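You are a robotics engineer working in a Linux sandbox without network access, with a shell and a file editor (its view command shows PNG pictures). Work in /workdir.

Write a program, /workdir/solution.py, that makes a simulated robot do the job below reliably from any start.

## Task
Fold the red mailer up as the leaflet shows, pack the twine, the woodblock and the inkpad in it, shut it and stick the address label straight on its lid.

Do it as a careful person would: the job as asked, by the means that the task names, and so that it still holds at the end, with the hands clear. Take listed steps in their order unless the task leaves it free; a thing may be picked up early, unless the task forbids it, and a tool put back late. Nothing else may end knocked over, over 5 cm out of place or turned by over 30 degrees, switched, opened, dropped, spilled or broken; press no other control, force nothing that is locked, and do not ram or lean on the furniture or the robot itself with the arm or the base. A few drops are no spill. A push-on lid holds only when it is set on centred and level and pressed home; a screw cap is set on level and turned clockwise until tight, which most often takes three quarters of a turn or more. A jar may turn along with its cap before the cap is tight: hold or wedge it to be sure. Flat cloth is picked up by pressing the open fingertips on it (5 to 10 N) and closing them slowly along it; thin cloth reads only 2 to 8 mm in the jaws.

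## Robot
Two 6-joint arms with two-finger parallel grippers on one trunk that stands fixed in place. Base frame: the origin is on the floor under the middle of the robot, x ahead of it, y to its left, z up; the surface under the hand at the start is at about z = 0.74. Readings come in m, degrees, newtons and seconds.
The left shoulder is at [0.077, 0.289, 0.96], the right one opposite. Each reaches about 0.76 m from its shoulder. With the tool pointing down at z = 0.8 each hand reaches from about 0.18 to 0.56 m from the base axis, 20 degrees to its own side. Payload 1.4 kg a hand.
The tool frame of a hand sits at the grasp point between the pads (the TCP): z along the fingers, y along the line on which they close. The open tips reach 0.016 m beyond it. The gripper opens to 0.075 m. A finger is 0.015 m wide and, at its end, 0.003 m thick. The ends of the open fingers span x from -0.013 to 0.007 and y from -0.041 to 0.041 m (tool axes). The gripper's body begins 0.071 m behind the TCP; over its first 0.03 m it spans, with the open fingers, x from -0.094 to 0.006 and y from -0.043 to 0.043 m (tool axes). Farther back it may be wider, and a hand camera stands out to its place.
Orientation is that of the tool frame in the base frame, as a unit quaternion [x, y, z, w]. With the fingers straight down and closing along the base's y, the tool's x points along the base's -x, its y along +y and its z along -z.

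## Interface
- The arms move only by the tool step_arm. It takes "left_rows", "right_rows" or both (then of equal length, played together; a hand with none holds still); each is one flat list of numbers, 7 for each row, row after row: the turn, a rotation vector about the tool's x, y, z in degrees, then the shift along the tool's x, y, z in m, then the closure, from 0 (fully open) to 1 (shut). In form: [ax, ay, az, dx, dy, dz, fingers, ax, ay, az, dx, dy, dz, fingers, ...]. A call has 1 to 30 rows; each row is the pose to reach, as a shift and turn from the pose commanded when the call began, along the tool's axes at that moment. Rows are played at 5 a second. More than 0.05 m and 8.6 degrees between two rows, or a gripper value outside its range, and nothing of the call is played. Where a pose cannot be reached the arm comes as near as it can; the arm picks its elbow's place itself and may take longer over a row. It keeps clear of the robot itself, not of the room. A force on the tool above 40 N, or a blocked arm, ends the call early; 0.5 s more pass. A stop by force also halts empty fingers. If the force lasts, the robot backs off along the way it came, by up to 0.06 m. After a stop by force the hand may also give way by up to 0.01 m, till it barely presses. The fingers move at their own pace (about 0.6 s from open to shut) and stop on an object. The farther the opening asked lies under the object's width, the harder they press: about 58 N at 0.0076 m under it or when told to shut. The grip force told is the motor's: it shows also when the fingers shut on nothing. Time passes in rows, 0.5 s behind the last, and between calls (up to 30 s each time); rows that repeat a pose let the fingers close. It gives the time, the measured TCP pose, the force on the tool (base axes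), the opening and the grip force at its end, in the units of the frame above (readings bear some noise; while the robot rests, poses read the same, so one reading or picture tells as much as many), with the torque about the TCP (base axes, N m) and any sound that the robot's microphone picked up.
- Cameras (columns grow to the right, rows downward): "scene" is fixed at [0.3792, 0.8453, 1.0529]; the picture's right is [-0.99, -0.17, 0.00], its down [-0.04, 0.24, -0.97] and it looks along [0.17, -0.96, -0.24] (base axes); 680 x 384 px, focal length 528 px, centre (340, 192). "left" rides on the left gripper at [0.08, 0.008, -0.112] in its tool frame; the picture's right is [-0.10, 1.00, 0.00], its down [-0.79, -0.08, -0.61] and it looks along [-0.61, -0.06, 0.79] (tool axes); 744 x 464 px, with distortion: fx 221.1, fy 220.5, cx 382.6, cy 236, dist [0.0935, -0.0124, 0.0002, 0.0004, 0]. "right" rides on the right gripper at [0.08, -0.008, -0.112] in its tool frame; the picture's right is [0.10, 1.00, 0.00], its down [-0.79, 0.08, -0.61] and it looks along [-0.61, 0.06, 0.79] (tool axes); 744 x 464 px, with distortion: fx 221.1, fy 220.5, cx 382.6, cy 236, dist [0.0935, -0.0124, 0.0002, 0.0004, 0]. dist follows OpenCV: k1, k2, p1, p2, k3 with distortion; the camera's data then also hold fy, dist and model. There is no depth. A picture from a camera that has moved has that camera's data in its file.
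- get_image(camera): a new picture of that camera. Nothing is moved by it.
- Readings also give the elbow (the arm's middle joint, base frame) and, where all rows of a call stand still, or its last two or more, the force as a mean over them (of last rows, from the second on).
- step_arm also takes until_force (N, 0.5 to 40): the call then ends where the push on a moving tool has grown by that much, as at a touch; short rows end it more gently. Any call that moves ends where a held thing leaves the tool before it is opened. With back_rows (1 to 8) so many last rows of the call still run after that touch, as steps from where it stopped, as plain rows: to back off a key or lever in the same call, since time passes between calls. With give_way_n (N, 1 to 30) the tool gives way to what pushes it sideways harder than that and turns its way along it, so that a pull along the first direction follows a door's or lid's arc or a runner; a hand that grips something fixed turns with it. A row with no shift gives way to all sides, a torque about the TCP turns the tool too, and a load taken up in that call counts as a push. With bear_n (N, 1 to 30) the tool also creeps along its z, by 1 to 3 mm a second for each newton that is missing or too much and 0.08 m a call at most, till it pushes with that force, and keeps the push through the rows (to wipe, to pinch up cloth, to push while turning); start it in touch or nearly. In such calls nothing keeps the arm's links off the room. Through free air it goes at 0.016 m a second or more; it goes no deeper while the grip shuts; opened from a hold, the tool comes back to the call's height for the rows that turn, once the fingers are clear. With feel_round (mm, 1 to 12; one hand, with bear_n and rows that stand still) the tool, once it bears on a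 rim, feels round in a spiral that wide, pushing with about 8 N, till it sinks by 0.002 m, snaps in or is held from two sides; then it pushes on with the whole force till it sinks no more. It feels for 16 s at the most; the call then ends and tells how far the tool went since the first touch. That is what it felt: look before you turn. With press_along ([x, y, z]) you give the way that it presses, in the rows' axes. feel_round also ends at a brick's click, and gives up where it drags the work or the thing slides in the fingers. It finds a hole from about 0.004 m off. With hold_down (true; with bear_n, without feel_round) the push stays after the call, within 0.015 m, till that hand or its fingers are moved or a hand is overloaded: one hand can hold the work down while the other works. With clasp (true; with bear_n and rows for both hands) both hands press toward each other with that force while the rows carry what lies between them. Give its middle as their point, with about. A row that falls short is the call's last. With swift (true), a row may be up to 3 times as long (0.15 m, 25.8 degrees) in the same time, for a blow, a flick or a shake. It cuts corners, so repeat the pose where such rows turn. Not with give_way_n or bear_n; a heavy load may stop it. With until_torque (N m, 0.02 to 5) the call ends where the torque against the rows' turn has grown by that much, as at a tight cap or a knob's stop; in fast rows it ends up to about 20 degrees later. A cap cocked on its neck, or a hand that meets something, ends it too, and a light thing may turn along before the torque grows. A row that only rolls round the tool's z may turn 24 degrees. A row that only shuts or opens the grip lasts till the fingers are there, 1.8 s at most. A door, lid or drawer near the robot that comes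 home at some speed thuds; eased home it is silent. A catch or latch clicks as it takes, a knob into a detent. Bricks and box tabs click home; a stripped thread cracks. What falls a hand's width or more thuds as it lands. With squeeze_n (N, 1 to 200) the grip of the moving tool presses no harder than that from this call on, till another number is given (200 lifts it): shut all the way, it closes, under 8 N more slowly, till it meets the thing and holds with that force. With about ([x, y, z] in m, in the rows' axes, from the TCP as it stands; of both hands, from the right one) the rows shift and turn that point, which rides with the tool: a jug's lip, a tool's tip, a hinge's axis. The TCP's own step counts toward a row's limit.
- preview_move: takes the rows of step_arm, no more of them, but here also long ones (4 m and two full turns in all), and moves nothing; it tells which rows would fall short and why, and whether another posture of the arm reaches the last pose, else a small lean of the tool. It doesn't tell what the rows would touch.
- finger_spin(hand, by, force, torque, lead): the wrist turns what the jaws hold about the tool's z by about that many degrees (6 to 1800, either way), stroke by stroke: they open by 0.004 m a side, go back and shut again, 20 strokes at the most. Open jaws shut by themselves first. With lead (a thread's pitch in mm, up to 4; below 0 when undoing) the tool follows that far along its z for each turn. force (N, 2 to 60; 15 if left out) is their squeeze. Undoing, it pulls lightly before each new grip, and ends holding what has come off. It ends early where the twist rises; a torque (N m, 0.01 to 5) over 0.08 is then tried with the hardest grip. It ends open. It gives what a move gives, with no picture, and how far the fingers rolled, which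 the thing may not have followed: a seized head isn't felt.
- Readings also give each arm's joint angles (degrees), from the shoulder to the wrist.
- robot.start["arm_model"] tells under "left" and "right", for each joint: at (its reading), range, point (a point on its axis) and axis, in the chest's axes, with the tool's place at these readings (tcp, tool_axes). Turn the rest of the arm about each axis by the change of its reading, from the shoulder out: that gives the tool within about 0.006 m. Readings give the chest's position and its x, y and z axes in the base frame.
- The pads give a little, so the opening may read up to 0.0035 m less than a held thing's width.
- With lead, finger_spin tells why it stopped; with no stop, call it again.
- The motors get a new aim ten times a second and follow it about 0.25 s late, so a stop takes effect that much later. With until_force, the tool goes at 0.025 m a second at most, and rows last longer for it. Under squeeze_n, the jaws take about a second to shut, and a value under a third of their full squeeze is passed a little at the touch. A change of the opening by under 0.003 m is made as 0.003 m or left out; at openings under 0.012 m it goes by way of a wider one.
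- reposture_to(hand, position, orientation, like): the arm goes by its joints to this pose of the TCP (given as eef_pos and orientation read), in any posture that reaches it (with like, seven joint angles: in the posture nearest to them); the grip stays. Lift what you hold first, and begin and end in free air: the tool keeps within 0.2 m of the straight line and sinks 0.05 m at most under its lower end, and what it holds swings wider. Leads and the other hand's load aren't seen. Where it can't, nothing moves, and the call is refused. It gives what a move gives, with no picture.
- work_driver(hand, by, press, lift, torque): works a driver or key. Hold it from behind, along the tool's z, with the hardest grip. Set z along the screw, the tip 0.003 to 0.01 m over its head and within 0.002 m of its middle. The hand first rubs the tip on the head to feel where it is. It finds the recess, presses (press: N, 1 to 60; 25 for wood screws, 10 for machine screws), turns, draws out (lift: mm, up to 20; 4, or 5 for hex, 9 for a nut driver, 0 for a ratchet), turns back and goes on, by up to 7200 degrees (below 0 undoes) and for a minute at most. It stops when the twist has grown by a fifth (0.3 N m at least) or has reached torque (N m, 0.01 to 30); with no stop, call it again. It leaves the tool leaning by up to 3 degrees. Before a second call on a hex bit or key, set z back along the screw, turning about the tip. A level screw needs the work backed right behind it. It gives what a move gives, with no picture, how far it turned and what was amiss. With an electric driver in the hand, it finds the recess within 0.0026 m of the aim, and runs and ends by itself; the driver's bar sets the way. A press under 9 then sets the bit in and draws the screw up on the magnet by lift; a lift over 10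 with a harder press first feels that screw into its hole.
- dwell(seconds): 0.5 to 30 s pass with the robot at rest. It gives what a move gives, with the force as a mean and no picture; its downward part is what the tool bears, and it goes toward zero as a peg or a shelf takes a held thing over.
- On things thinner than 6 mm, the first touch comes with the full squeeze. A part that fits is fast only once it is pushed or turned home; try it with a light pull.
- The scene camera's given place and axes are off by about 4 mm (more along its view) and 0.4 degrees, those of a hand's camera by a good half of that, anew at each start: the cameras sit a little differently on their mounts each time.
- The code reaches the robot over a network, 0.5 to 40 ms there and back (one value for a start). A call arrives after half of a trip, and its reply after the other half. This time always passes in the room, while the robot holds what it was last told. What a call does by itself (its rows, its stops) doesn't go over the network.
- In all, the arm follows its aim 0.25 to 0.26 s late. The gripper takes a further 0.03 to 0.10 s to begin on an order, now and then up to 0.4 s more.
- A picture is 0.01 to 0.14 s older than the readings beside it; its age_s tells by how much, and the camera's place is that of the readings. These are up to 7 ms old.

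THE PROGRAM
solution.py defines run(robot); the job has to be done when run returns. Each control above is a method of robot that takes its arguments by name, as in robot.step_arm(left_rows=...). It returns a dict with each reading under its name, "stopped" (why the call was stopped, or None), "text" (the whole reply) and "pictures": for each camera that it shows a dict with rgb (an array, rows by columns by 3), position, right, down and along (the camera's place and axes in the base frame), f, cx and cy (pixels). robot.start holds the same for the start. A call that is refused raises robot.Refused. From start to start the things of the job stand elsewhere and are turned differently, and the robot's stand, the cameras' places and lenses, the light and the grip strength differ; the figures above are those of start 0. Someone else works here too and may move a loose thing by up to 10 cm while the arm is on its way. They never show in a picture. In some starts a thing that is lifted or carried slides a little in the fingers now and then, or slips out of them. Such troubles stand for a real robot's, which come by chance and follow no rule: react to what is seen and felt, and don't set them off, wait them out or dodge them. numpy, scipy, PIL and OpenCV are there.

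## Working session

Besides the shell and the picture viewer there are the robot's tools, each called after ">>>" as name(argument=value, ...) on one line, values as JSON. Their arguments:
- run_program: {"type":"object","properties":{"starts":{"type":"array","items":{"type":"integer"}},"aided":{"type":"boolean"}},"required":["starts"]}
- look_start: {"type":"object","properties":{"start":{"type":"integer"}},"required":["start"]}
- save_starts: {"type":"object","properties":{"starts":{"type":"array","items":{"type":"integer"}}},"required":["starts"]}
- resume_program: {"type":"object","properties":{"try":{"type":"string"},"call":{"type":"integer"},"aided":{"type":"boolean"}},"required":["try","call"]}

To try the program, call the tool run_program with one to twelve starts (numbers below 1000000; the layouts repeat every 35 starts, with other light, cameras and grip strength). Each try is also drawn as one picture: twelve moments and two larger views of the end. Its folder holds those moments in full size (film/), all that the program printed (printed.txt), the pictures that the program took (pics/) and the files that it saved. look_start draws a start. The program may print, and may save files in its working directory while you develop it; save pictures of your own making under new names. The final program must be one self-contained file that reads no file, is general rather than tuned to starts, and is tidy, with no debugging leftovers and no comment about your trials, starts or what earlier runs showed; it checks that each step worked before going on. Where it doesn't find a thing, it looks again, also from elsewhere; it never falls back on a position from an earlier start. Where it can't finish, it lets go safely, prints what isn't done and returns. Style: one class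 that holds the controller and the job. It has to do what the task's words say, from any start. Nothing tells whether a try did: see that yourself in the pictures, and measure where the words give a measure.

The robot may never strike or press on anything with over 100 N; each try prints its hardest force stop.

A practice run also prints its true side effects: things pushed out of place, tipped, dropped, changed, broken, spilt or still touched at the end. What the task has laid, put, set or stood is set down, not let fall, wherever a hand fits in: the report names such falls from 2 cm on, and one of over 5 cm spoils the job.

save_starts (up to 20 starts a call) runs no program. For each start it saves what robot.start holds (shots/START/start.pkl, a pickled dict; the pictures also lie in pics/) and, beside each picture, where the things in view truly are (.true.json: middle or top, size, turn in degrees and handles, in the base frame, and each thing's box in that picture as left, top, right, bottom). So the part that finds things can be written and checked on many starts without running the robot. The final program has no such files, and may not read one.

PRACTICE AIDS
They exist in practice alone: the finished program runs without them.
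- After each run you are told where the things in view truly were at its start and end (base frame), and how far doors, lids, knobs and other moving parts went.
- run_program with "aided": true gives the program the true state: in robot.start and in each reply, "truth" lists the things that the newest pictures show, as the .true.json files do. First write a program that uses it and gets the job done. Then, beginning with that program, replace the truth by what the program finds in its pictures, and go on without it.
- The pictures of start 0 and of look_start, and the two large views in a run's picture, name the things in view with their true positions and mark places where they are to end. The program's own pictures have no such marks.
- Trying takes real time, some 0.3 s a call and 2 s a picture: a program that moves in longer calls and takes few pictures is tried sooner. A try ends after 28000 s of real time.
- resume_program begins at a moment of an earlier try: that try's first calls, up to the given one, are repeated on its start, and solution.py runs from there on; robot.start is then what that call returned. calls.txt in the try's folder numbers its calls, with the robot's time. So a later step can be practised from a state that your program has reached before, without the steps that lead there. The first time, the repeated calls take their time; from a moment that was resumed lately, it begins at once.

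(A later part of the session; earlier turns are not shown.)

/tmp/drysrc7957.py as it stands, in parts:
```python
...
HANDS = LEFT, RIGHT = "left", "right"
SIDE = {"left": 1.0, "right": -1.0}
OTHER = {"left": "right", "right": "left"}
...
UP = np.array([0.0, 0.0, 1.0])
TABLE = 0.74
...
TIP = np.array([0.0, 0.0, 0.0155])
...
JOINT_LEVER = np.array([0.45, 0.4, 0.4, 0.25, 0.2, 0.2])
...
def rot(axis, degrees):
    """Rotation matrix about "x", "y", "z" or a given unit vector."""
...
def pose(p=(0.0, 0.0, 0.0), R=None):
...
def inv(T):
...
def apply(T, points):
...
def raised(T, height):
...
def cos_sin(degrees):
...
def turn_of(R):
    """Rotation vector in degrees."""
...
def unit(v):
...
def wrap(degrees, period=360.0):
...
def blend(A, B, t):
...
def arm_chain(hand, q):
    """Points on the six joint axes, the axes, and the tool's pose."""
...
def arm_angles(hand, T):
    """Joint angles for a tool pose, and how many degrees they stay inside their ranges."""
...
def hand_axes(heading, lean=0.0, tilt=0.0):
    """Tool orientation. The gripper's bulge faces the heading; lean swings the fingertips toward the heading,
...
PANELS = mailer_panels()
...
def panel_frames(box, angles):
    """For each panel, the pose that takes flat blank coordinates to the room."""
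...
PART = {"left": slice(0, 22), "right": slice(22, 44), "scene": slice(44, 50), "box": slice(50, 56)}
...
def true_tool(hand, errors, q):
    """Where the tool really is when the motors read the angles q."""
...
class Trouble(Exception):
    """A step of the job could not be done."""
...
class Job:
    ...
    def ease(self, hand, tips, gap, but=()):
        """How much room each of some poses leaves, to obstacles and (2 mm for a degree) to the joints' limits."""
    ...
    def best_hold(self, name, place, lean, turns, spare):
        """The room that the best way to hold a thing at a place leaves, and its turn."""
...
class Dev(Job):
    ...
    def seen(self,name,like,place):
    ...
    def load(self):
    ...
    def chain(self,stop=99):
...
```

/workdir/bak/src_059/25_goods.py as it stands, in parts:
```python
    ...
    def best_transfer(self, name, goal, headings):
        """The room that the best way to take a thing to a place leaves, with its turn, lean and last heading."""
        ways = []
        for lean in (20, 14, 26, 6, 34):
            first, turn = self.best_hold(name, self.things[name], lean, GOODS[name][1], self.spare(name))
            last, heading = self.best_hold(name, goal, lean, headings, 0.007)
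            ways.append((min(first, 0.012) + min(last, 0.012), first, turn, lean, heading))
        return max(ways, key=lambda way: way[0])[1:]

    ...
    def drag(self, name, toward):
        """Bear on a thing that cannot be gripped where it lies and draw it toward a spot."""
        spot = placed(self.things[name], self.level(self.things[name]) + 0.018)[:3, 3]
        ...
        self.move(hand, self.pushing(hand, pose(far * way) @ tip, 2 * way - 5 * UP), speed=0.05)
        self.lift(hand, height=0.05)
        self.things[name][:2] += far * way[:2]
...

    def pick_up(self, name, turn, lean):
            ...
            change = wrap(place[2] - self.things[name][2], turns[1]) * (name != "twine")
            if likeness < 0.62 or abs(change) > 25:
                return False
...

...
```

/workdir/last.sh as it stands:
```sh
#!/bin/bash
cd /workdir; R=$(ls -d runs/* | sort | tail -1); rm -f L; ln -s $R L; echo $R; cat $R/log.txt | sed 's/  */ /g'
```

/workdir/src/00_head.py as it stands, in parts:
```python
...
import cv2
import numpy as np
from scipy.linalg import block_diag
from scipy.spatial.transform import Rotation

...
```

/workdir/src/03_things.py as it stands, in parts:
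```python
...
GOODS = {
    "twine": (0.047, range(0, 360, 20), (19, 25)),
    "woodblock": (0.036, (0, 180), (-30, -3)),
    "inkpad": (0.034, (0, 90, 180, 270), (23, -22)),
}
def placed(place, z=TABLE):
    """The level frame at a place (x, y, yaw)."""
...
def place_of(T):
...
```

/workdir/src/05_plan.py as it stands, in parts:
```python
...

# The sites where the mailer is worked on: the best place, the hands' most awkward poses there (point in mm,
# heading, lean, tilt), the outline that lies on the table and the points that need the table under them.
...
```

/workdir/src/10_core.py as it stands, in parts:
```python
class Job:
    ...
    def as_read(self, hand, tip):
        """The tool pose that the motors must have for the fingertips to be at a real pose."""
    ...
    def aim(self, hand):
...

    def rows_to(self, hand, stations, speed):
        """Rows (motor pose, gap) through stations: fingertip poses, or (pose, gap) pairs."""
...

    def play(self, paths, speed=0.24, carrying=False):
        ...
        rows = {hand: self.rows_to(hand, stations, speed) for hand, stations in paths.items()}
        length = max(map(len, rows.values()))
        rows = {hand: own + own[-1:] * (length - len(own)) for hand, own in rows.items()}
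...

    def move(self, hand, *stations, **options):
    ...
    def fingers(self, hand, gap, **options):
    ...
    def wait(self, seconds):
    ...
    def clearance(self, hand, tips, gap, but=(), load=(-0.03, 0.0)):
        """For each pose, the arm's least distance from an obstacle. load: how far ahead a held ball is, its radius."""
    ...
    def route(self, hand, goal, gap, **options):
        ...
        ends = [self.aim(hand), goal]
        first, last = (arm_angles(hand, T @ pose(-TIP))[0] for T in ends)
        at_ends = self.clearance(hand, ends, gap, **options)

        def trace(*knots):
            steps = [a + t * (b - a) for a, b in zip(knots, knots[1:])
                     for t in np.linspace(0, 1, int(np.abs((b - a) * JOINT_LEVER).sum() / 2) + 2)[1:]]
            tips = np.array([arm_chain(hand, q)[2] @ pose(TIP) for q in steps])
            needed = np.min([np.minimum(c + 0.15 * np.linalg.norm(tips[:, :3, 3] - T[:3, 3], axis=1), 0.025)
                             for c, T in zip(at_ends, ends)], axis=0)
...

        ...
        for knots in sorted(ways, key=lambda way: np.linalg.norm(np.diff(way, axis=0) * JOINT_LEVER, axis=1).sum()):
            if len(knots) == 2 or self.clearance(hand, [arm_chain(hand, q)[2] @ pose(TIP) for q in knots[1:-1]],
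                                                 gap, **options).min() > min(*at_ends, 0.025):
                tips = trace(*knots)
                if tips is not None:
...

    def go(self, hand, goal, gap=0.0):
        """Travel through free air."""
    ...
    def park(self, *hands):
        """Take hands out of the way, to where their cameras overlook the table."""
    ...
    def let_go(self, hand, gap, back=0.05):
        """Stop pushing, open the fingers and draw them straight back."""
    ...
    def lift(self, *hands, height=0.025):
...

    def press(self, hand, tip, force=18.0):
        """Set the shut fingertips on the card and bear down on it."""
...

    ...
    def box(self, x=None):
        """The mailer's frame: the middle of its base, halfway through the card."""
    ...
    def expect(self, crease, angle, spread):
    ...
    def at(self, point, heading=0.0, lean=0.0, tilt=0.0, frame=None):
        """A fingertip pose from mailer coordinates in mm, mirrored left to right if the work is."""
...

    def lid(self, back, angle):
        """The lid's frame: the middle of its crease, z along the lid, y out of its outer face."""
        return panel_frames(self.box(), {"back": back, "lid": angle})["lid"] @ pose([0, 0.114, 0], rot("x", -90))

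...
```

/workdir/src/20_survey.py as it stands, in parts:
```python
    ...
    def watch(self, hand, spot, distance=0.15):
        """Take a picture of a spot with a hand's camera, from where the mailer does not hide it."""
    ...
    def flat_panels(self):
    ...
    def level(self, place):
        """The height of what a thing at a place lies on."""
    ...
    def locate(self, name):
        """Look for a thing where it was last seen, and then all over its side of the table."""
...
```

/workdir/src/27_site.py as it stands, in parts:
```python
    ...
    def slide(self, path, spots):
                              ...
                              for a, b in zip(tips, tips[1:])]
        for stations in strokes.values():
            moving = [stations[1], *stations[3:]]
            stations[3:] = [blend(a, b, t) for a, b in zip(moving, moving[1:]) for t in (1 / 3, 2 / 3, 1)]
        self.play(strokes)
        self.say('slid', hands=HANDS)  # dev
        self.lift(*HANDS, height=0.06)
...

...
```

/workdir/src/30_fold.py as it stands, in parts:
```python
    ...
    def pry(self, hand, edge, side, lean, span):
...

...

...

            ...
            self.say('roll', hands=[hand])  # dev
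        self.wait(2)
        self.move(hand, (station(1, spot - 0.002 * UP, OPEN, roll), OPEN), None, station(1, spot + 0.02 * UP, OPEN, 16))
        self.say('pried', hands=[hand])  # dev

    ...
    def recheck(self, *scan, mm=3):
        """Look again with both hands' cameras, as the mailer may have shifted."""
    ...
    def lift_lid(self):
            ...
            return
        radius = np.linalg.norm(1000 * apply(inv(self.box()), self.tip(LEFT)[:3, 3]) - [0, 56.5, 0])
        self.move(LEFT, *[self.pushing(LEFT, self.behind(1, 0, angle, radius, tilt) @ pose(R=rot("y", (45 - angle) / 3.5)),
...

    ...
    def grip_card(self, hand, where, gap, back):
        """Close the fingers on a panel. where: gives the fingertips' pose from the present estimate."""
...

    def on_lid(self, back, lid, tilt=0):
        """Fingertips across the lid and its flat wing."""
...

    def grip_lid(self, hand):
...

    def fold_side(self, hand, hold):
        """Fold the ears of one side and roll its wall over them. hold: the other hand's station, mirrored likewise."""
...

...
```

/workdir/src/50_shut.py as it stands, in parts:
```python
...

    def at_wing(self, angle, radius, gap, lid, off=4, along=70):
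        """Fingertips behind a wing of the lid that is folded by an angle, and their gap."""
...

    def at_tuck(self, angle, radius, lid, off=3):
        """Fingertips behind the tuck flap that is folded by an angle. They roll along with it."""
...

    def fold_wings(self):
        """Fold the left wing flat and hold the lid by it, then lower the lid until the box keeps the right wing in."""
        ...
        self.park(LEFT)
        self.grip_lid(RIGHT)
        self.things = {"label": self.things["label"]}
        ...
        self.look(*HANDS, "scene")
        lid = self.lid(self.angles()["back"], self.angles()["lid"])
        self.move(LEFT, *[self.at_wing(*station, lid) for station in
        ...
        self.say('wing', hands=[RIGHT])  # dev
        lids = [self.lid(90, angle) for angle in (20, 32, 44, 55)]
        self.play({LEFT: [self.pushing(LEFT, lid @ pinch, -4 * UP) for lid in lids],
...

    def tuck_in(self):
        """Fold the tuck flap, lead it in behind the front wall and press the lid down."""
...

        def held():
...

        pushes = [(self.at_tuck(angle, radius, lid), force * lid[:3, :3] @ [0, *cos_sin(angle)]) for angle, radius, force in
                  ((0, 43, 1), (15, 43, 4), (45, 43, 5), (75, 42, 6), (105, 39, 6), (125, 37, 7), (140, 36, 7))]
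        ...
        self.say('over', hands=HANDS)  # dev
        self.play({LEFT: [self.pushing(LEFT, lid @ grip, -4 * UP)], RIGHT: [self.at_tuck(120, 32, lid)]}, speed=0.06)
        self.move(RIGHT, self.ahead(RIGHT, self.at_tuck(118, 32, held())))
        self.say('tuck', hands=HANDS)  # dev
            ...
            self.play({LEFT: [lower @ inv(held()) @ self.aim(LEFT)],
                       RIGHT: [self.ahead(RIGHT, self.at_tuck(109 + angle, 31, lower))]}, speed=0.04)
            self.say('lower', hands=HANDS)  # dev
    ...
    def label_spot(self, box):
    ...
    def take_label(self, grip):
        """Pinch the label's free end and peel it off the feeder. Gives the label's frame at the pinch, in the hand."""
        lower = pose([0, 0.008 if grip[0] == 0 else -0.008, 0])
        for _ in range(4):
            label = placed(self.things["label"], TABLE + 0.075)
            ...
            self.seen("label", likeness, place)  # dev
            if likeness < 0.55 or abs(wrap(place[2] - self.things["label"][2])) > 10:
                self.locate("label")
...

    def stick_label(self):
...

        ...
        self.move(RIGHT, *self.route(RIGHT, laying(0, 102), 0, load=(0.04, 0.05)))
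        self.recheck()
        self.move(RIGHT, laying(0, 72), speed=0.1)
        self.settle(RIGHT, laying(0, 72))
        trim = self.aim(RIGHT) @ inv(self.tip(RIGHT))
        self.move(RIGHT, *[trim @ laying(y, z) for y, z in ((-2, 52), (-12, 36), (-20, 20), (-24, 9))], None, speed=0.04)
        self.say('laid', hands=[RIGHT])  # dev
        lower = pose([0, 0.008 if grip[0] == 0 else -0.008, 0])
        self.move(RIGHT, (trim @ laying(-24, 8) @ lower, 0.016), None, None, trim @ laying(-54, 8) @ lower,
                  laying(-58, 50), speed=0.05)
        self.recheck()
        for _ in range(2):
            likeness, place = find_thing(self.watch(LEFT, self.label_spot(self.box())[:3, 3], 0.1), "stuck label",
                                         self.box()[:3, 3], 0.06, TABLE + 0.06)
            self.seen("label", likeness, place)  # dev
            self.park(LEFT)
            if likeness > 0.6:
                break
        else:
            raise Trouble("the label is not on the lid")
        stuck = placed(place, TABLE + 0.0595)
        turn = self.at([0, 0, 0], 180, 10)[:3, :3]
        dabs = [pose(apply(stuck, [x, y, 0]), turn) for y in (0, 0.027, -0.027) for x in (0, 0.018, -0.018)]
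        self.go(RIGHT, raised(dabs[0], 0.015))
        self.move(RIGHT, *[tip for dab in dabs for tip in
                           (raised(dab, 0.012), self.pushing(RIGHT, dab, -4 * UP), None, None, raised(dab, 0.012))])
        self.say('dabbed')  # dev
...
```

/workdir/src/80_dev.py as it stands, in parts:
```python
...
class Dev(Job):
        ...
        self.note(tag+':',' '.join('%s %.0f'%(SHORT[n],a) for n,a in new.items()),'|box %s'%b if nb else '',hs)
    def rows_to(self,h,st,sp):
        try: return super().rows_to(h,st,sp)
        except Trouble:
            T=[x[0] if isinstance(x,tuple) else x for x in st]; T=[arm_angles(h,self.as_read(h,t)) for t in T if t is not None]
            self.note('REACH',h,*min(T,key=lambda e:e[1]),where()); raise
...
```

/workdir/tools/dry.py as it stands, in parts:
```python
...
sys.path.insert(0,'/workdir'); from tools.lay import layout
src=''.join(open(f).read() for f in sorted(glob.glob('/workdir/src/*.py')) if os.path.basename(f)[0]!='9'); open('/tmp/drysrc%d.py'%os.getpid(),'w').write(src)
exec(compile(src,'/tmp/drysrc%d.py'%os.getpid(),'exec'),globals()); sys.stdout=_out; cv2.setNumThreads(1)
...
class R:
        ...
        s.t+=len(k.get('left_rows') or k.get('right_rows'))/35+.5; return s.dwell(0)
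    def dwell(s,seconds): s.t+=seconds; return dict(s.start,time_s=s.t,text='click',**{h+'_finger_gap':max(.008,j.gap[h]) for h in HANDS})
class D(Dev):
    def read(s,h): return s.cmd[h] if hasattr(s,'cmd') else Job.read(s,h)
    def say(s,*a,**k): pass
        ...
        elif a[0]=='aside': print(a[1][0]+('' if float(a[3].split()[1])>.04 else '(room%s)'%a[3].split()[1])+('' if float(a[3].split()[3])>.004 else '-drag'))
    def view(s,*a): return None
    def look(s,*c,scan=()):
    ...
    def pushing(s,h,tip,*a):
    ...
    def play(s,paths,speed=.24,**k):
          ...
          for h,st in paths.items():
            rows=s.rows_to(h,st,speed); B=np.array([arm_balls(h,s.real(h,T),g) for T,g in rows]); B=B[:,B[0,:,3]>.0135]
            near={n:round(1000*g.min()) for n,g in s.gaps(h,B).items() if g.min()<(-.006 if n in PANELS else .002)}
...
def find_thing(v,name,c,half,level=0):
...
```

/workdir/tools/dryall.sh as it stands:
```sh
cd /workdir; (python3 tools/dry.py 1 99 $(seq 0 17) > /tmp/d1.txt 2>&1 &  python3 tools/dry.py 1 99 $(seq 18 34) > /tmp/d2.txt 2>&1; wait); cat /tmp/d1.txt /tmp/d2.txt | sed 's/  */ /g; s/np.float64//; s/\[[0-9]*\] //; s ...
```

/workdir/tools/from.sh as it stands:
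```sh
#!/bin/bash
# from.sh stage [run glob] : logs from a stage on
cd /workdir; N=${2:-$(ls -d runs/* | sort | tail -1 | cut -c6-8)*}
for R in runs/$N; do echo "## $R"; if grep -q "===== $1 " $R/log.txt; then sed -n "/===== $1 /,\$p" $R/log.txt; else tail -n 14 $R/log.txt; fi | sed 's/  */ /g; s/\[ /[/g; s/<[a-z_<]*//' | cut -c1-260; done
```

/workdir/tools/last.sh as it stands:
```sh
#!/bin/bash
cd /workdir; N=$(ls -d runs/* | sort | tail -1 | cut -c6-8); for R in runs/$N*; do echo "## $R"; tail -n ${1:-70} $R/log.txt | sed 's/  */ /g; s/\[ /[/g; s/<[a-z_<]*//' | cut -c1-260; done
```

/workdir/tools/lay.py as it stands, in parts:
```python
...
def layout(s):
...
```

```bash
cd /workdir && python3 - <<'EOF'
p='src/50_shut.py'; s=open(p).read()
a=s.index('    def at_wing('); b=s.index('    def at_tuck(')
s=s[:a]+'''    def at_wing(self, angle, radius, gap, lid, off=4):
        """Fingertips with a gap (mm), of which the front one is behind a wing that is folded by an angle."""
        c, s = cos_sin(angle)
        turn = (180, 60) if self.mirror > 0 else (0, -60)
        return self.at([77 + radius * c + off * s, -radius * s + off * c + gap / 2, 72], *turn, 0, lid)

'''+s[b:]
a=s.index('    def fold_wings('); b=s.index('    def tuck_in(')
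s=s[:a]+'''    def push_flap(self, hand, pushes):
        """Push on a flap (fingertip pose, gap, force) while the other hand holds the lid against it."""
        holder = OTHER[hand]
        calm = self.aim(holder)
        self.play({hand: [(self.pushing(hand, tip, force), gap) for tip, gap, force in pushes],
                   holder: [self.pushing(holder, calm, -0.8 * force, tip[:3, 3]) for tip, _, force in pushes]},
                  speed=0.07, in_step=True)
        return calm

    def fold_wing(self, hand):
        """Fold a wing flat onto the lid and pinch it there, so that it later springs back to just past square."""
        self.mirror, name = -SIDE[hand], f"{hand} wing"
        for force in (3.5, 5, 6):
            self.go(hand, self.at_wing(0, 41, 0, self.lid(), 22))
            self.recheck((name, -10, 120))
            lid = self.lid()
            calm = self.push_flap(hand, [(self.at_wing(angle, radius, gap, lid), gap / 1000,
                                          -force * lid[:3, :2] @ (cos_sin(90 - angle) * [self.mirror, 1]))
                                         for angle, radius, gap in WING_STROKE])
            self.say('folded', hands=HANDS)  # dev
            self.play({hand: [(self.at_wing(180, 22, 0, lid, 0), 0.012), None], OTHER[hand]: [calm]}, speed=0.05)
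            self.fingers(hand, 0)
            self.say('pinch', hands=[hand])  # dev
            if 0.003 < self.now[f"{hand}_finger_gap"] < 0.007:
                self.expect(name, 172, 2)
                return
            self.let_go(hand, 0.03, 0.09)
        raise Trouble(f"the {name} would not fold")

    def fold_wings(self):
        """Fold both wings and, holding the lid by the left one, lower it until the box takes the right one in."""
        self.mirror = 1
        self.park(LEFT)
        self.grip_lid(RIGHT)
        self.things = {"label": self.things["label"]}
        self.move(RIGHT, self.pushing(RIGHT, self.on_lid(8), -4 * UP), None)
        self.expect("lid", 6, 3)
        self.fold_wing(LEFT)
        grip = self.at_wing(180, 22, 0, np.eye(4), 0)
        self.let_go(RIGHT, 0.04, 0.09)
        self.move(LEFT, self.pushing(LEFT, self.lid() @ grip, -4 * UP))
        for seconds in (6, 15):
            self.fold_wing(RIGHT)
            self.wait(seconds)
            self.let_go(RIGHT, 0.014, 0.07)
            self.expect("right wing", 100, 5)
            self.recheck(("right wing", 40, 125))
            if self.angles()["right wing"] > 88:
                break
        self.move(LEFT, *[self.pushing(LEFT, self.lid(angle) @ grip, -4 * UP) for angle in (20, 32, 44, 55)], speed=0.06)
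        self.say('lowered', hands=[LEFT])  # dev
        self.expect("lid", 53, 4)
        self.go(RIGHT, self.at_tuck(0, 44, self.lid(), 22))
        self.recheck(mm=4)

'''+s[b:]
s=s.replace('lid = self.lid(self.angles()["back"], self.angles()["lid"])','lid = self.lid()').replace('self.lid(90, angle)','self.lid(angle)')
a=s.index('        pushes = [(self.at_tuck'); b=s.index('        self.wait(2)\n        self.say(\'over\'')
s=s[:a]+'''        calm = self.push_flap(RIGHT, [(self.at_tuck(angle, radius, lid), 0, -force * lid[:3, 1:3] @ cos_sin(angle))
                                      for angle, radius, force in TUCK_STROKE])
'''+s[b:]
s=s.replace('self.play({LEFT: [self.pushing(LEFT, lid @ grip, -4 * UP)], RIGHT: [self.at_tuck(120, 32, lid)]}, speed=0.06)','self.play({LEFT: [calm], RIGHT: [self.at_tuck(124, 32, lid)]}, speed=0.06)')
s=s.replace('self.at_tuck(118, 32, held())','self.at_tuck(124, 32, held())').replace('self.at_tuck(109 + angle, 31, lower)','self.at_tuck(104 + 2 * angle, 31, lower)')
open(p,'w').write(s)

p='src/05_plan.py'; s=open(p).read()
s=s.replace('# The sites where','''# How a wing and the tuck flap are folded: angle, the finger's distance from the crease (mm), and gap (mm) or force (N).
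WING_STROKE = (0, 41, 0), (30, 41, 22), (60, 39, 48), (90, 35, 56), (115, 31, 46), (140, 28, 32)
TUCK_STROKE = (0, 43, 1), (15, 43, 4), (45, 43, 5), (75, 42, 6), (105, 39, 6), (125, 37, 7), (140, 36, 7)

# The sites where''')
open(p,'w').write(s)

p='src/10_core.py'; s=open(p).read()
s=s.replace('''    def lid(self, back, angle):
        """The lid's frame: the middle of its crease, z along the lid, y out of its outer face."""
        return panel_frames(self.box(), {"back": back, "lid": angle})["lid"] @ pose([0, 0.114, 0], rot("x", -90))''','''    def lid(self, angle=None):
        """The lid's frame, now or at an angle: the middle of its crease, z along the lid, y out of its outer face."""
        angles = self.angles() if angle is None else {"back": 90, "lid": angle}
        return panel_frames(self.box(), angles)["lid"] @ pose([0, 0.114, 0], rot("x", -90))''')
a=s.index('    def rows_to('); b=s.index('        length = max(map(len')
s=s[:a]+'''    def legs(self, hand, stations, speed):
        """For stations (fingertip poses, or pairs of pose and gap), the motor pose, the gap and the rows needed."""
        legs, last, gap = [], self.cmd[hand], self.gap[hand]
        for station in stations:
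            tip, gap = station if isinstance(station, tuple) else (station, gap)
            goal = last if tip is None else self.as_read(hand, tip)
            step, last = inv(last) @ goal, goal
            legs.append((goal, gap, int(max(norm(step[:3, 3]) * 5 / speed, norm(turn_of(step)) / 8.3)) + 1))
        return legs

    def rows_to(self, hand, legs):
        rows = [(self.cmd[hand], self.gap[hand])]
        for goal, new_gap, count in legs:
            last, gap = rows[-1]
            rows += [(blend(last, goal, t), gap + t * (new_gap - gap)) for t in np.arange(1, count + 1) / count]
        if min(arm_angles(hand, T)[1] for T, _ in rows) < min(0.5, arm_angles(hand, self.cmd[hand])[1] - 0.2):
            raise Trouble(f"the {hand} arm cannot reach that far")
        return rows[1:]

    def play(self, paths, speed=0.24, carrying=False, in_step=False):
        """Move hands through their stations together. Returns whether all of it was played."""
        legs = {hand: self.legs(hand, stations, speed) for hand, stations in paths.items()}
        if in_step:
            legs = {hand: [(*own[:2], max(own[2], other[2])) for own, other in zip(legs[hand], legs[OTHER[hand]])]
                    for hand in HANDS}
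        rows = {hand: self.rows_to(hand, own) for hand, own in legs.items()}
'''+s[b:]
open(p,'w').write(s)

p='src/30_fold.py'; s=open(p).read()
a=s.index('    def on_lid('); b=s.index('    def fold_side(')
s=s[:a]+s[b:]
open(p,'w').write(s)
p='src/50_shut.py'; s=open(p).read()
s=s.replace('self.grip_lid(RIGHT)','self.grip_card(RIGHT, lambda: self.at_wing(180, 19, 0, self.lid(), 0), 0.055, 0.085)')
s=s.replace('self.on_lid(8)','self.at_wing(180, 19, 0, self.lid(8), 0)')
open(p,'w').write(s)
p='src/27_site.py'; s=open(p).read()
s=s.replace('''        for stations in strokes.values():
            moving = [stations[1], *stations[3:]]
            stations[3:] = [blend(a, b, t) for a, b in zip(moving, moving[1:]) for t in (1 / 3, 2 / 3, 1)]
        self.play(strokes)
''','''        self.play(strokes, speed=0.08, in_step=True)
''')
open(p,'w').write(s)
import glob
for p in glob.glob('src/*.py'):
    s=open(p).read(); s=s.replace('np.linalg.norm(','norm(')
    if '00_head' in p: s=s.replace('import numpy as np\n','import numpy as np\nfrom numpy.linalg import norm\n')
    if '80_dev' in p:
        s=s.replace('''    def rows_to(self,h,st,sp):
        try: return super().rows_to(h,st,sp)
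        except Trouble:
            T=[x[0] if isinstance(x,tuple) else x for x in st]; T=[arm_angles(h,self.as_read(h,t)) for t in T if t is not None]''','''    def rows_to(self,h,st):
        try: return super().rows_to(h,st)
        except Trouble:
            T=[arm_angles(h,t[0]) for t in st]''')
    open(p,'w').write(s)
p='tools/dry.py'; s=open(p).read(); s=s.replace('rows=s.rows_to(h,st,speed)','rows=s.rows_to(h,s.legs(h,st,speed))').replace("max(.008,j.gap[h])","max(.0065,j.gap[h])"); open(p,'w').write(s)
EOF
grep -n "on_lid\|self.lid(" src/*.py | cut -c1-100 | head -20; tools/from.sh 12 060_start1 | sed -n 4,9p; python3 - <<'EOF'
from tools.lk import *
R=Run('060_start1'); print([(n,v['camera'][0],round(v['t'])) for n,v in R.V.items() if v['t']>770])
im=[cv2.imdecode(R.V[n]['jpg'],1) for n in (146,147,148,149)]
cv2.imwrite('/tmp/o.jpg',np.vstack([np.hstack(im[:2]),np.hstack(im[2:])]))
EOF
```

```text
src/50_shut.py:29:            self.go(hand, self.at_wing(0, 41, 0, self.lid(), 22))
src/50_shut.py:31:            lid = self.lid()
src/50_shut.py:49:        self.grip_card(RIGHT, lambda: self.at_wing(180, 19, 0, self.lid(), 0), 0.0
src/50_shut.py:51:        self.move(RIGHT, self.pushing(RIGHT, self.at_wing(180, 19, 0, self.lid(8),
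src/50_shut.py:56:        self.move(LEFT, self.pushing(LEFT, self.lid() @ grip, -4 * UP))
src/50_shut.py:65:        self.move(LEFT, *[self.pushing(LEFT, self.lid(angle) @ grip, -4 * UP) for 
src/50_shut.py:68:        self.go(RIGHT, self.at_tuck(0, 44, self.lid(), 22))
src/50_shut.py:73:        lid = self.lid()
src/50_shut.py:104:            return pose(self.at([20, 2 + off, 92], frame=self.lid(angle))[:3, 3],
[765] label plan (np.float64(0.024), (180, 0, 45), array([0, -0, -100]))
[771] seen label 0.86 [377 -308] err [-2 5] 1 z815 tilt0
[774] pinched: |r [241 -35 83] F[-0 2 3] g0.1/54
[774] pinch [-1 -27 9]
[786] laid: |box [432 -67 -100 0] |r [18 -24 68] F[1 0 1] g0.1/54
[789] look#148 stick_label err [-4 5 -0] Rwing 80/89
[(144, 'r', 771), (145, 'r', 778), (146, 'l', 781), (147, 'r', 781), (148, 'l', 789), (149, 'r', 789), (150, 'l', 794), (151, 'l', 803), (152, 'l', 807), (153, 'r', 807), (154, 's', 807)]
```

View /tmp/o.jpg

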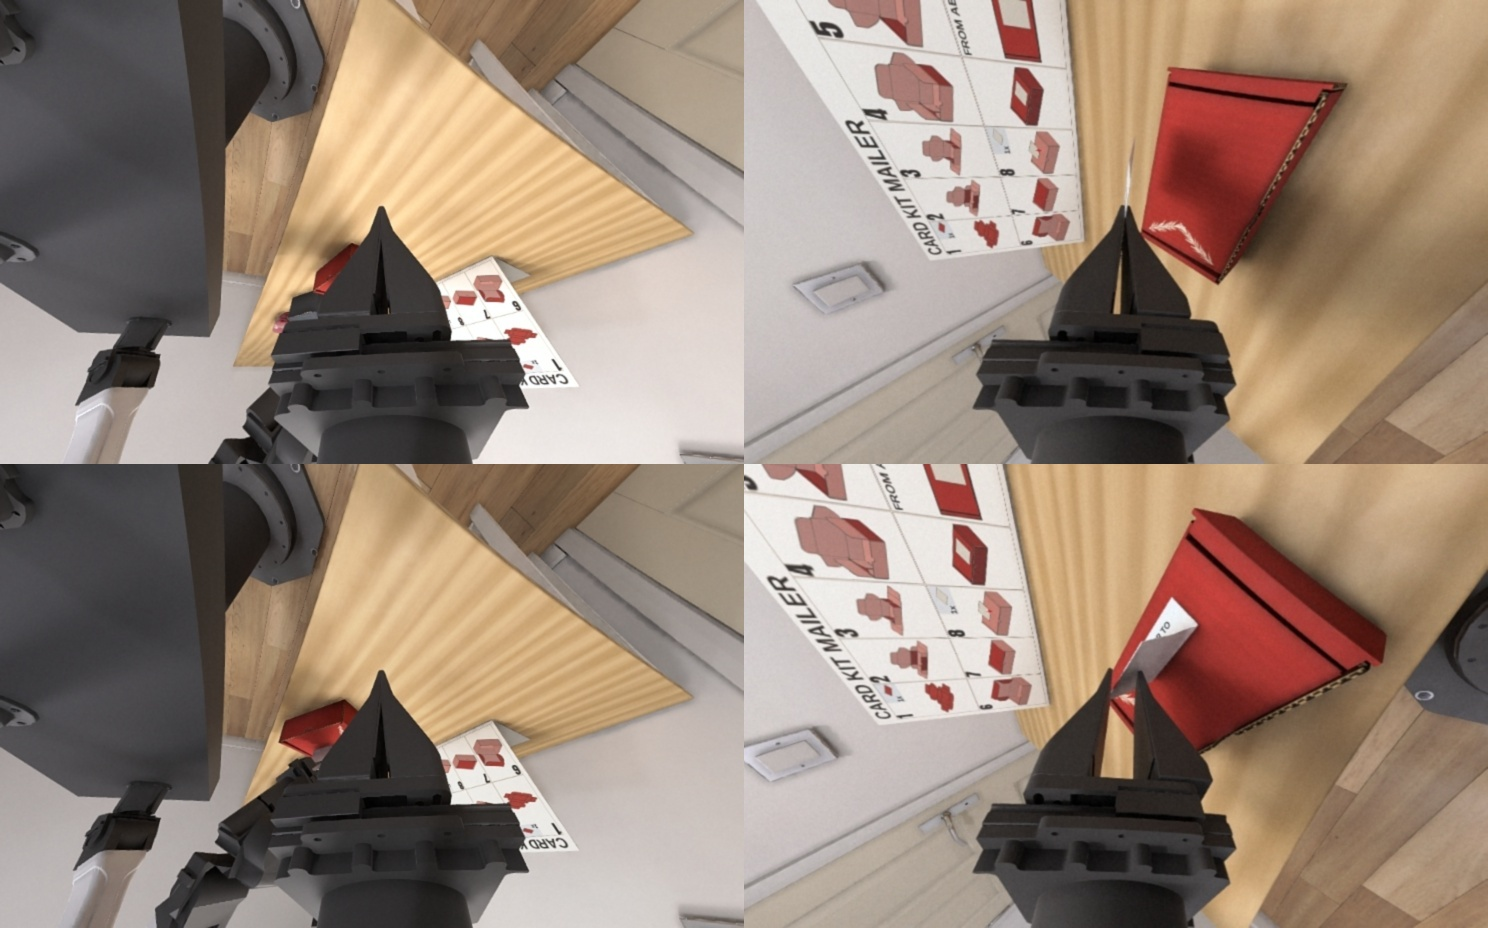

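```bash
cd /workdir && tools/from.sh 7 060_start7 | sed -n 2,9p; grep -E "aside" runs/060_start{0,1,2,5,6,7}/log.txt | cut -c10- | head -16; python3 - <<'EOF'
from tools.lk import *
R=Run('060_start2'); a=[v for v in R.V.values() if 615<v['t']<616.6][0]
R=Run('060_start7'); b=[v for v in R.V.values() if 626<v['t']<628][0]
cv2.imwrite('/tmp/o.jpg',np.hstack([cv2.imdecode(v['jpg'],1) for v in (a,b)]))
EOF
```

```text
[508] ===== 7 pack the twine real 751
[517] seen twine 0.92 [705 93] err [-2 4] 0 z749 tilt0
[517] pack twine ease -0.078 340 34
[520] seen twine 0.92 [708 94] err [1 6] 0 z749 tilt0
[520] aside twine [520 165] room 0.077 ease -0.082 340 34 -60
[535] seen twine 0.92 [710 92] err [3 3] 0 z749 tilt0
[538] seen twine 0.92 [707 92] err [-0 3] 0 z749 tilt0
[538] aside twine [515 150] room 0.072 ease -0.081 340 34 -60
start0/log.txt:[75] aside woodblock [495 345] room 0.054 ease 0.090 180 20 -60
start0/log.txt:[89] aside woodblock [495 345] room 0.054 ease 0.045 180 20 -60
start1/log.txt:[72] aside twine [535 340] room 0.053 ease 0.061 300 20 60
start1/log.txt:[92] aside woodblock [585 265] room 0.053 ease 0.012 180 6 90
start1/log.txt:[119] aside inkpad [325 365] room 0.052 ease 0.059 0 20 90
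start2/log.txt:[71] aside inkpad [605 245] room 0.054 ease 0.060 0 20 0
start2/log.txt:[95] aside woodblock [655 175] room 0.051 ease -0.069 0 34 -30
start2/log.txt:[108] aside woodblock [650 320] room 0.052 ease 0.028 0 34 30
start5/log.txt:[69] aside inkpad [540 255] room 0.053 ease 0.040 0 20 60
start5/log.txt:[87] aside twine [290 260] room 0.055 ease 0.080 0 20 -90
start5/log.txt:[108] aside woodblock [590 185] room 0.052 ease 0.057 180 20 -30
start6/log.txt:[73] aside inkpad [490 340] room 0.052 ease 0.062 270 20 0
start6/log.txt:[90] aside inkpad [490 340] room 0.052 ease 0.040 270 20 0
start6/log.txt:[107] aside woodblock [335 350] room 0.054 ease 0.080 0 20 -60
start7/log.txt:[70] aside woodblock [550 275] room 0.052 ease 0.040 0 20 -30
start7/log.txt:[520] aside twine [520 165] room 0.077 ease -0.082 340 34 -60
```

View /tmp/o.jpg

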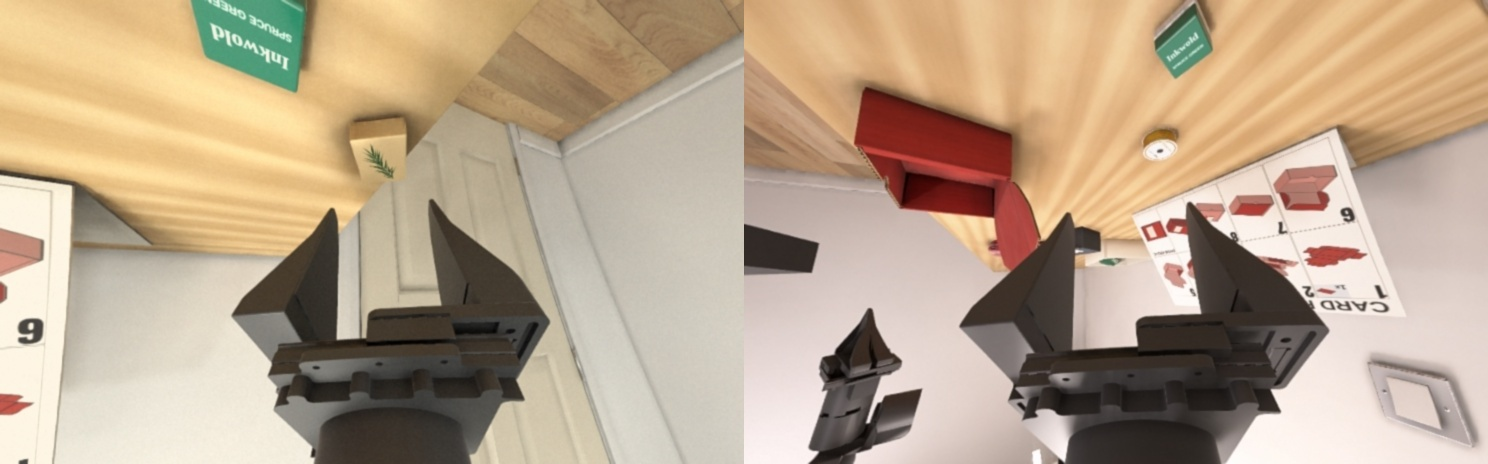

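```bash
cd /workdir && python3 - <<'EOF'
from tools.lk import *
t,d=pickle.load(open('runs/060_start7/ck_07.pkl','rb')); j=Run('059*').j; j.__dict__.update(d); self=j; name='twine'; toward=np.array([.4,.22])
j.read=lambda h:j.cmd[h]
spot = placed(self.things[name], self.level(self.things[name]) + 0.018)[:3, 3]
way = np.array([*(toward[:2] - spot[:2]), 0]); way, far = unit(way), min(norm(way), 0.07)
P=[(h,l,t) for h in range(-180, 151, 30) for t in (-50, -25, 0, 25, 50) for l in (-50,-15, 5, 20,35,45)]
tips = [pose(spot + 0.004 * way, hand_axes(*p)) for p in P]
for hand in HANDS:
    e=np.minimum(*(self.ease(hand, [pose(part * far * way) @ tip for tip in tips], 0,(*GOODS, "table", "arm", *self.flat_panels())) for part in (0, 1.1)))
    for i in np.argsort(-e)[:8 if hand==LEFT else 2]: print(hand,P[i],round(e[i],3),arm_angles(hand,j.as_read(hand,tips[i]))[0])
for lean in (34,40,45): print(lean,j.best_hold(name,j.things[name],lean,range(0,360,20),.026))
from tools.lay import layout
print(sorted((round(np.hypot(*(np.array(layout(n)[k]['centre'][:2])-[.06,.3])),3),n,k[0]) for n in range(35) for k in GOODS)[-14:])
EOF
awk '$2>518 && $2<536' runs/060_start7/calls.txt | tr '\n' ';'
```

```text
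left (0, 45, -50) 0.052 [10 72 66 -20 66 50]
left (0, 35, -50) 0.041 [8 79 46 2 58 45]
left (0, 45, -25) 0.036 [16 69 57 1 85 32]
left (-90, 45, 50) 0.033 [13 68 74 -20 56 -76]
left (-120, 20, 50) 0.032 [14 68 65 0 59 -99]
left (-30, 45, 0) 0.031 [17 75 41 18 81 -6]
left (90, -50, -50) 0.027 [5 89 39 -3 44 98]
left (60, -15, -50) 0.022 [8 83 37 15 59 77]
right (-120, -50, 50) -0.027 [29 92 36 -12 92 123]
right (90, 45, -50) -0.031 [29 97 14 10 70 -71]
34 (np.float64(-0.07796493635891662), 340)
40 (np.float64(-0.03794807581263637), 340)
45 (np.float64(0.021825101183007456), 340)
[(np.float64(0.556), 22, 't'), (np.float64(0.556), 30, 't'), (np.float64(0.559), 9, 'w'), (np.float64(0.574), 33, 'i'), (np.float64(0.577), 13, 't'), (np.float64(0.584), 31, 'i'), (np.float64(0.594), 24, 'i'), (np.float64(0.597), 7, 'i'), (np.float64(0.605), 2, 'w'), (np.float64(0.612), 0, 't'), (np.float64(0.632), 28, 't'), (np.float64(0.681), 7, 't'), (np.float64(0.682), 9, 't'), (np.float64(0.717), 8, 'i')]
336 519.8 s step_arm;337 519.8 s get_image;338 522.1 s step_arm;339 526.7 s step_arm;340 528.4 s step_arm;341 530.5 s step_arm;342 531.5 s step_arm;343 532.3 s step_arm;344 535.2 s step_arm;345 535.2 s get_image;
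```

```bash
cd /workdir && python3 - <<'EOF'
p='src/10_core.py'; s=open(p).read()
s=s.replace('''        first, last = (arm_angles(hand, T @ pose(-TIP))[0] for T in ends)
        at_ends = self.clearance(hand, ends, gap, **options)
''','''        first, last = (arm_angles(hand, self.as_read(hand, T))[0] for T in ends)
        at_ends = self.clearance(hand, ends, gap, **options)

        def tips_at(postures):
            return np.array([true_tool(hand, self.x[PART[hand]], q) @ pose(TIP) for q in postures])
''')
s=s.replace('''            steps = [a + t * (b - a) for a, b in zip(knots, knots[1:])
                     for t in np.linspace(0, 1, int(np.abs((b - a) * JOINT_LEVER).sum() / 2) + 2)[1:]]
            tips = np.array([arm_chain(hand, q)[2] @ pose(TIP) for q in steps])
''','''            tips = tips_at(a + t * (b - a) for a, b in zip(knots, knots[1:])
                           for t in np.linspace(0, 1, int(np.abs((b - a) * JOINT_LEVER).sum() / 2) + 2)[1:])
''')
s=s.replace('''            if len(knots) == 2 or self.clearance(hand, [arm_chain(hand, q)[2] @ pose(TIP) for q in knots[1:-1]],
                                                 gap, **options).min() > min(*at_ends, 0.025):
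''','''            vias = tips_at(knots[1:-1])
            if not len(vias) or self.clearance(hand, vias, gap, **options).min() > min(*at_ends, 0.025):
''')
s=s.replace('''    def press(self, hand''','''    def best_touch(self, hand, spots, but):
        """The room that the best way to set the shut fingertips on some spots leaves, and the tool's axes for it."""
        turns = np.array([hand_axes(heading, lean, tilt) for heading in range(-150, 151, 30)
                          for tilt in (-50, -25, 0, 25, 50) for lean in (-15, 5, 25, 45)])
        ease = np.min([self.ease(hand, [pose(spot, R) for R in turns], 0, but) for spot in spots], axis=0)
        best = np.argmax(ease.clip(None, 0.03) + 0.01 * ease - 0.02 * turns[:, 2, 2])
        return ease[best], turns[best]

    def press(self, hand''')
open(p,'w').write(s)

p='src/25_goods.py'; s=open(p).read()
a=s.index('        tips = [pose(spot + 0.004'); b=s.index('        self.lift(hand, height=0.05)')
s=s[:a]+'''        spots, but = (spot, spot + 1.1 * far * way), (*GOODS, "table", "arm", *self.flat_panels())
        _, turn, hand = max(((*self.best_touch(hand, spots, but), hand) for hand in HANDS), key=lambda touch: touch[0])
        self.park(OTHER[hand])
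        self.press(hand, pose(spot, turn), 9)
        self.say('on it', hands=[hand])  # dev
        self.move(hand, self.pushing(hand, pose(spot + far * way, turn), 4 * way - 9 * UP), speed=0.05)
        self.say('dragged', hands=[hand])  # dev
'''+s[b:]
s=s.replace('for lean in (20, 14, 26, 6, 34):','for lean in (20, 14, 26, 6, 34, 45):').replace('likeness < 0.62','likeness < 0.5')
s=s.replace('ways.append((min(first, 0.012) + min(last, 0.012), first','ways.append((min(first, 0.012) + min(last, 0.012) - 0.005 * (lean > 40), first')
open(p,'w').write(s)

p='src/50_shut.py'; s=open(p).read()
a=s.index("        lower = pose([0, 0.008 if grip[0] == 0 else -0.008, 0])\n        self.move(RIGHT, (trim")
s=s[:a]+'''        self.recheck()
        pin = apply(self.label_spot(self.box()), [0, 0.016, 0])
        turn = self.best_touch(LEFT, [pin], PANELS)[1]
        self.press(LEFT, pose(pin, turn), 7)
        self.say('pinned', hands=HANDS)  # dev
        opened = self.aim(RIGHT) @ pose([0, 0.005 if grip[0] == 0 else -0.005, 0])
        self.move(RIGHT, (opened, 0.016), None, None, *[pose(self.way([0, y, z])) @ opened for y, z in
                                                       ((-0.04, 0), (-0.07, 0), (-0.08, 0.05))], speed=0.05)
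        self.say('released', hands=HANDS)  # dev
        self.lift(LEFT)
        self.recheck()
        dabs = [pose(apply(self.label_spot(self.box()), [x, y, 0]), turn)
                for y in (0.03, 0.01, -0.01, -0.028) for x in (-0.015, 0.015)]
        self.move(LEFT, *[tip for dab in dabs for tip in
                          (raised(dab, 0.014), self.pushing(LEFT, dab, -4 * UP), None, None, raised(dab, 0.014))])
        self.say('dabbed')  # dev
        self.lift(LEFT)
        self.park(RIGHT)
        view = self.watch(LEFT, self.label_spot(self.box())[:3, 3], 0.1)
        self.recheck()
        likeness, place = find_thing(view, "stuck label", self.box()[:3, 3], 0.06, TABLE + 0.06, True)
        self.seen("label", likeness, place)  # dev
        if likeness < 0.6 or abs(wrap(place[2] - place_of(self.box())[2], 180)) > 8:
            raise Trouble("the label does not lie straight on the lid")
'''
open(p,'w').write(s)
EOF
cat > exp/t1.py <<'EOF'
def experiment(j):
    j.locate('twine'); j.drag('twine',np.array([.4,.22])); j.chain()
EOF
python3 build.py exp/t1.py runs/060_start7/ck_07.pkl; timeout 500 python3 tools/dry.py 1 12 7 2>&1 | tail
```

```text
resume runs/060_start7 ['330']
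## layout 7
EXC lay the blank ready TypeError("'NoneType' object is not subscriptable") ['set_aside: ', 'locate: ', 'spot: ']
```

```bash
cd /workdir && sed -i 's/def view(s,\*a): return None/def view(s,*a): return {"rgb":np.zeros(1)}/' tools/dry.py; (timeout 500 python3 tools/dry.py 1 12 7 > /tmp/dry7.txt 2>&1 &)
```

```text
(no output)
```

>>> resume_program(try="060_start7", call=330, aided=true)

```text
start 7: the program ran to its end; ended at 633 s after 86 calls; force stops 0; side effects: none; picture: runs/062_start7/film.png
truly, at the start (base frame, m): red mailer middle [0.518, -0.2, 0.741], turned 38.0 degrees; twine middle [0.707, 0.089, 0.749], turned -27.0 degrees; red mailer inside top [0.516, -0.197, 0.743], turned 38.0 degrees; woodblock middle [0.548, 0.237, 0.749], turned 62.0 degrees; inkpad middle [0.65, 0.207, 0.749], turned 66.0 degrees; address label middle [0.68, -0.42, 0.815], turned -129.0 degrees; red mailer left lid wing middle [0.336, -0.126, 0.741], turned to 0.0 degrees (shut 90.0, open 0.0); red mailer left back ear middle [0.38, -0.201, 0.741], turned to 0.0 degrees (shut 90.0, open 0.0); red mailer lid middle [0.414, -0.066, 0.741], turned to -0.0 degrees (shut 90.0, open 0.0); red mailer back wall middle [0.466, -0.132, 0.741], turned to -0.0 degrees (shut 90.0, open 0.0); red mailer left outer wall middle [0.426, -0.272, 0.741], turned to -0.0 degrees (shut 90.0, open 0.0); red mailer left wall top middle [0.4, -0.292, 0.741], turned to 0.0 degrees (shut 90.0, open 0.0); red mailer left inner wall middle [0.375, -0.312, 0.741], turned to 0.0 degrees (shut 90.0, open 0.0); red mailer tuck flap middle [0.364, -0.003, 0.741], turned to -0.0 degrees (shut 90.0, open 0.0); red mailer right lid wing middle [0.491, -0.005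, 0.741], turned to 0.0 degrees (shut 90.0, open 0.0); red mailer left front ear middle [0.484, -0.334, 0.741], turned to -0.0 degrees (shut 90.0, open 0.0)
truly, at the end (base frame, m): woodblock middle [0.456, -0.017, 0.752], turned -10.0 degrees; address label middle [0.68, -0.42, 0.815], turned -129.0 degrees; red mailer right wall top middle [0.438, -0.132, 0.8], turned to 83.3 degrees (shut 90.0, open 0.0); red mailer right lid wing middle [0.508, -0.157, 0.853], turned to 0.2 degrees (shut 90.0, open 0.0); red mailer right outer wall middle [0.438, -0.135, 0.771], turned to 89.5 degrees (shut 90.0, open 0.0); red mailer front wall middle [0.397, -0.038, 0.77], turned to 89.5 degrees (shut 90.0, open 0.0); red mailer tuck flap middle [0.548, -0.064, 0.929], turned to -0.2 degrees (shut 90.0, open 0.0); red mailer lid middle [0.525, -0.06, 0.852], turned to -16.1 degrees (shut 90.0, open 0.0); red mailer left wall top middle [0.467, 0.036, 0.8], turned to 80.6 degrees (shut 90.0, open 0.0); red mailer left outer wall middle [0.467, 0.04, 0.771], turned to 89.6 degrees (shut 90.0, open 0.0); red mailer left inner wall middle [0.466, 0.033, 0.772], turned to 98.6 degrees (shut 90.0, open 0.0); red mailer back wall middle [0.509, -0.057, 0.771], turned to 89.2 degrees (shut 90.0, open 0.0); red mailer left lid wing middle [0.541, 0.037, 0.853], turned to 0.5 degrees (shut 90.0, open 0.0)
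truly, parts that move: red mailer left lid wing turns from 90 (shut) to 0 (open) degrees: 0 at the start, 0 to 0.6 on the way, 0.5 at the end; red mailer left back ear turns from 90 (shut) to 0 (open) degrees: 0 at the start, -57.3 to 172 on the way, 89.5 at the end; red mailer lid turns from 90 (shut) to 0 (open) degrees: -0 at the start, -41.3 to 11.3 on the way, -16.1 at the end; red mailer back wall turns from 90 (shut) to 0 (open) degrees: -0 at the start, -0.2 to 156.6 on the way, 89.2 at the end; red mailer left outer wall turns from 90 (shut) to 0 (open) degrees: -0 at the start, -0.3 to 90.4 on the way, 89.6 at the end; red mailer left wall top turns from 90 (shut) to 0 (open) degrees: 0 at the start, 0 to 99.1 on the way, 80.6 at the end; red mailer left inner wall turns from 90 (shut) to 0 (open) degrees: 0 at the start, 0 to 107.7 on the way, 98.6 at the end; red mailer tuck flap turns from 90 (shut) to 0 (open) degrees: -0 at the start, -17.9 to 24.8 on the way, -0.2 at the end
```

```bash
cd /workdir && cat /tmp/dry7.txt; tools/last.sh 90 | grep -v "seen [twi]\|lifted"
```

```text
## layout 7
EXC lay the blank ready TypeError('find_thing() takes from 4 to 5 positional arguments but 6 were given') ['set_aside: ', 'locate: ', 'spot: ']
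## runs/062_start7
[523] on it: back 89 lid -16 Lfe 90 Lbe 90 Louter 90 Ltop 81 Linner 99 |l [-176 229 15] F[-0 1 8] g0.0/40
[525] dragged: front 90 |l [-195 148 1] F[2 6 2] g0.0/39
[527] ===== 7 pack the twine real 16
[533] pack twine ease 0.020 340 45
[540] gripped: |l [-176 234 5] F[0 4 1] g45.5/49
[557] down: Rfe 90 Rbe 90 Router 90 Rtop 83 Rinner 96 |l [19 29 7] F[-0 -0 4] g45.5/48
[562] pack twine ease 0.011 340 45
[565] ===== 8 pack the woodblock real 62
[569] pack woodblock ease 0.099 180 34
[576] gripped: |l [-331 42 3] F[1 -3 0] g35.0/51
[587] down: |l [-30 -2 5] F[-0 -1 4] g35.0/51
[591] pack woodblock ease -0.003 0 34
[593] ===== 9 pack the inkpad real 108
[598] pack inkpad ease 0.019 270 26
[607] gripped: |l [-284 155 4] F[1 -4 0] g33.0/51
[621] down: |l [24 -21 6] F[3 3 4] g33.0/51
[626] pack inkpad ease 0.004 270 14
[628] ===== 10 fold the wings real 162
[633] REACH right [-4 59 43 88 29 -80] -0.4224881281405999 rows_to
[633] EXC Trouble('the right arm cannot reach that far') ['fold_wings: self.grip_card(RIGHT, lambda: self.at_wing(180, 19, 0, self.', 'grip_card: self.go(hand, where() @ pose([0, 0, -back]), gap)', 'go: if self.move(hand, *[(tip, gap) for tip in self.route(han
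[633] END real 168: front 90 back 89 lid -16 Lfe 90 Louter 90 Ltop 81 Linner 99 Rfe 90 Rbe 90 Router 90 Rtop 83 Rinner 96 
 rel twi [19 25 12] 83 t0 woo [-31 -1 12] 90 t0 ink [22 -21 12] -180 t0 add [327 289 75] -29 t0
```

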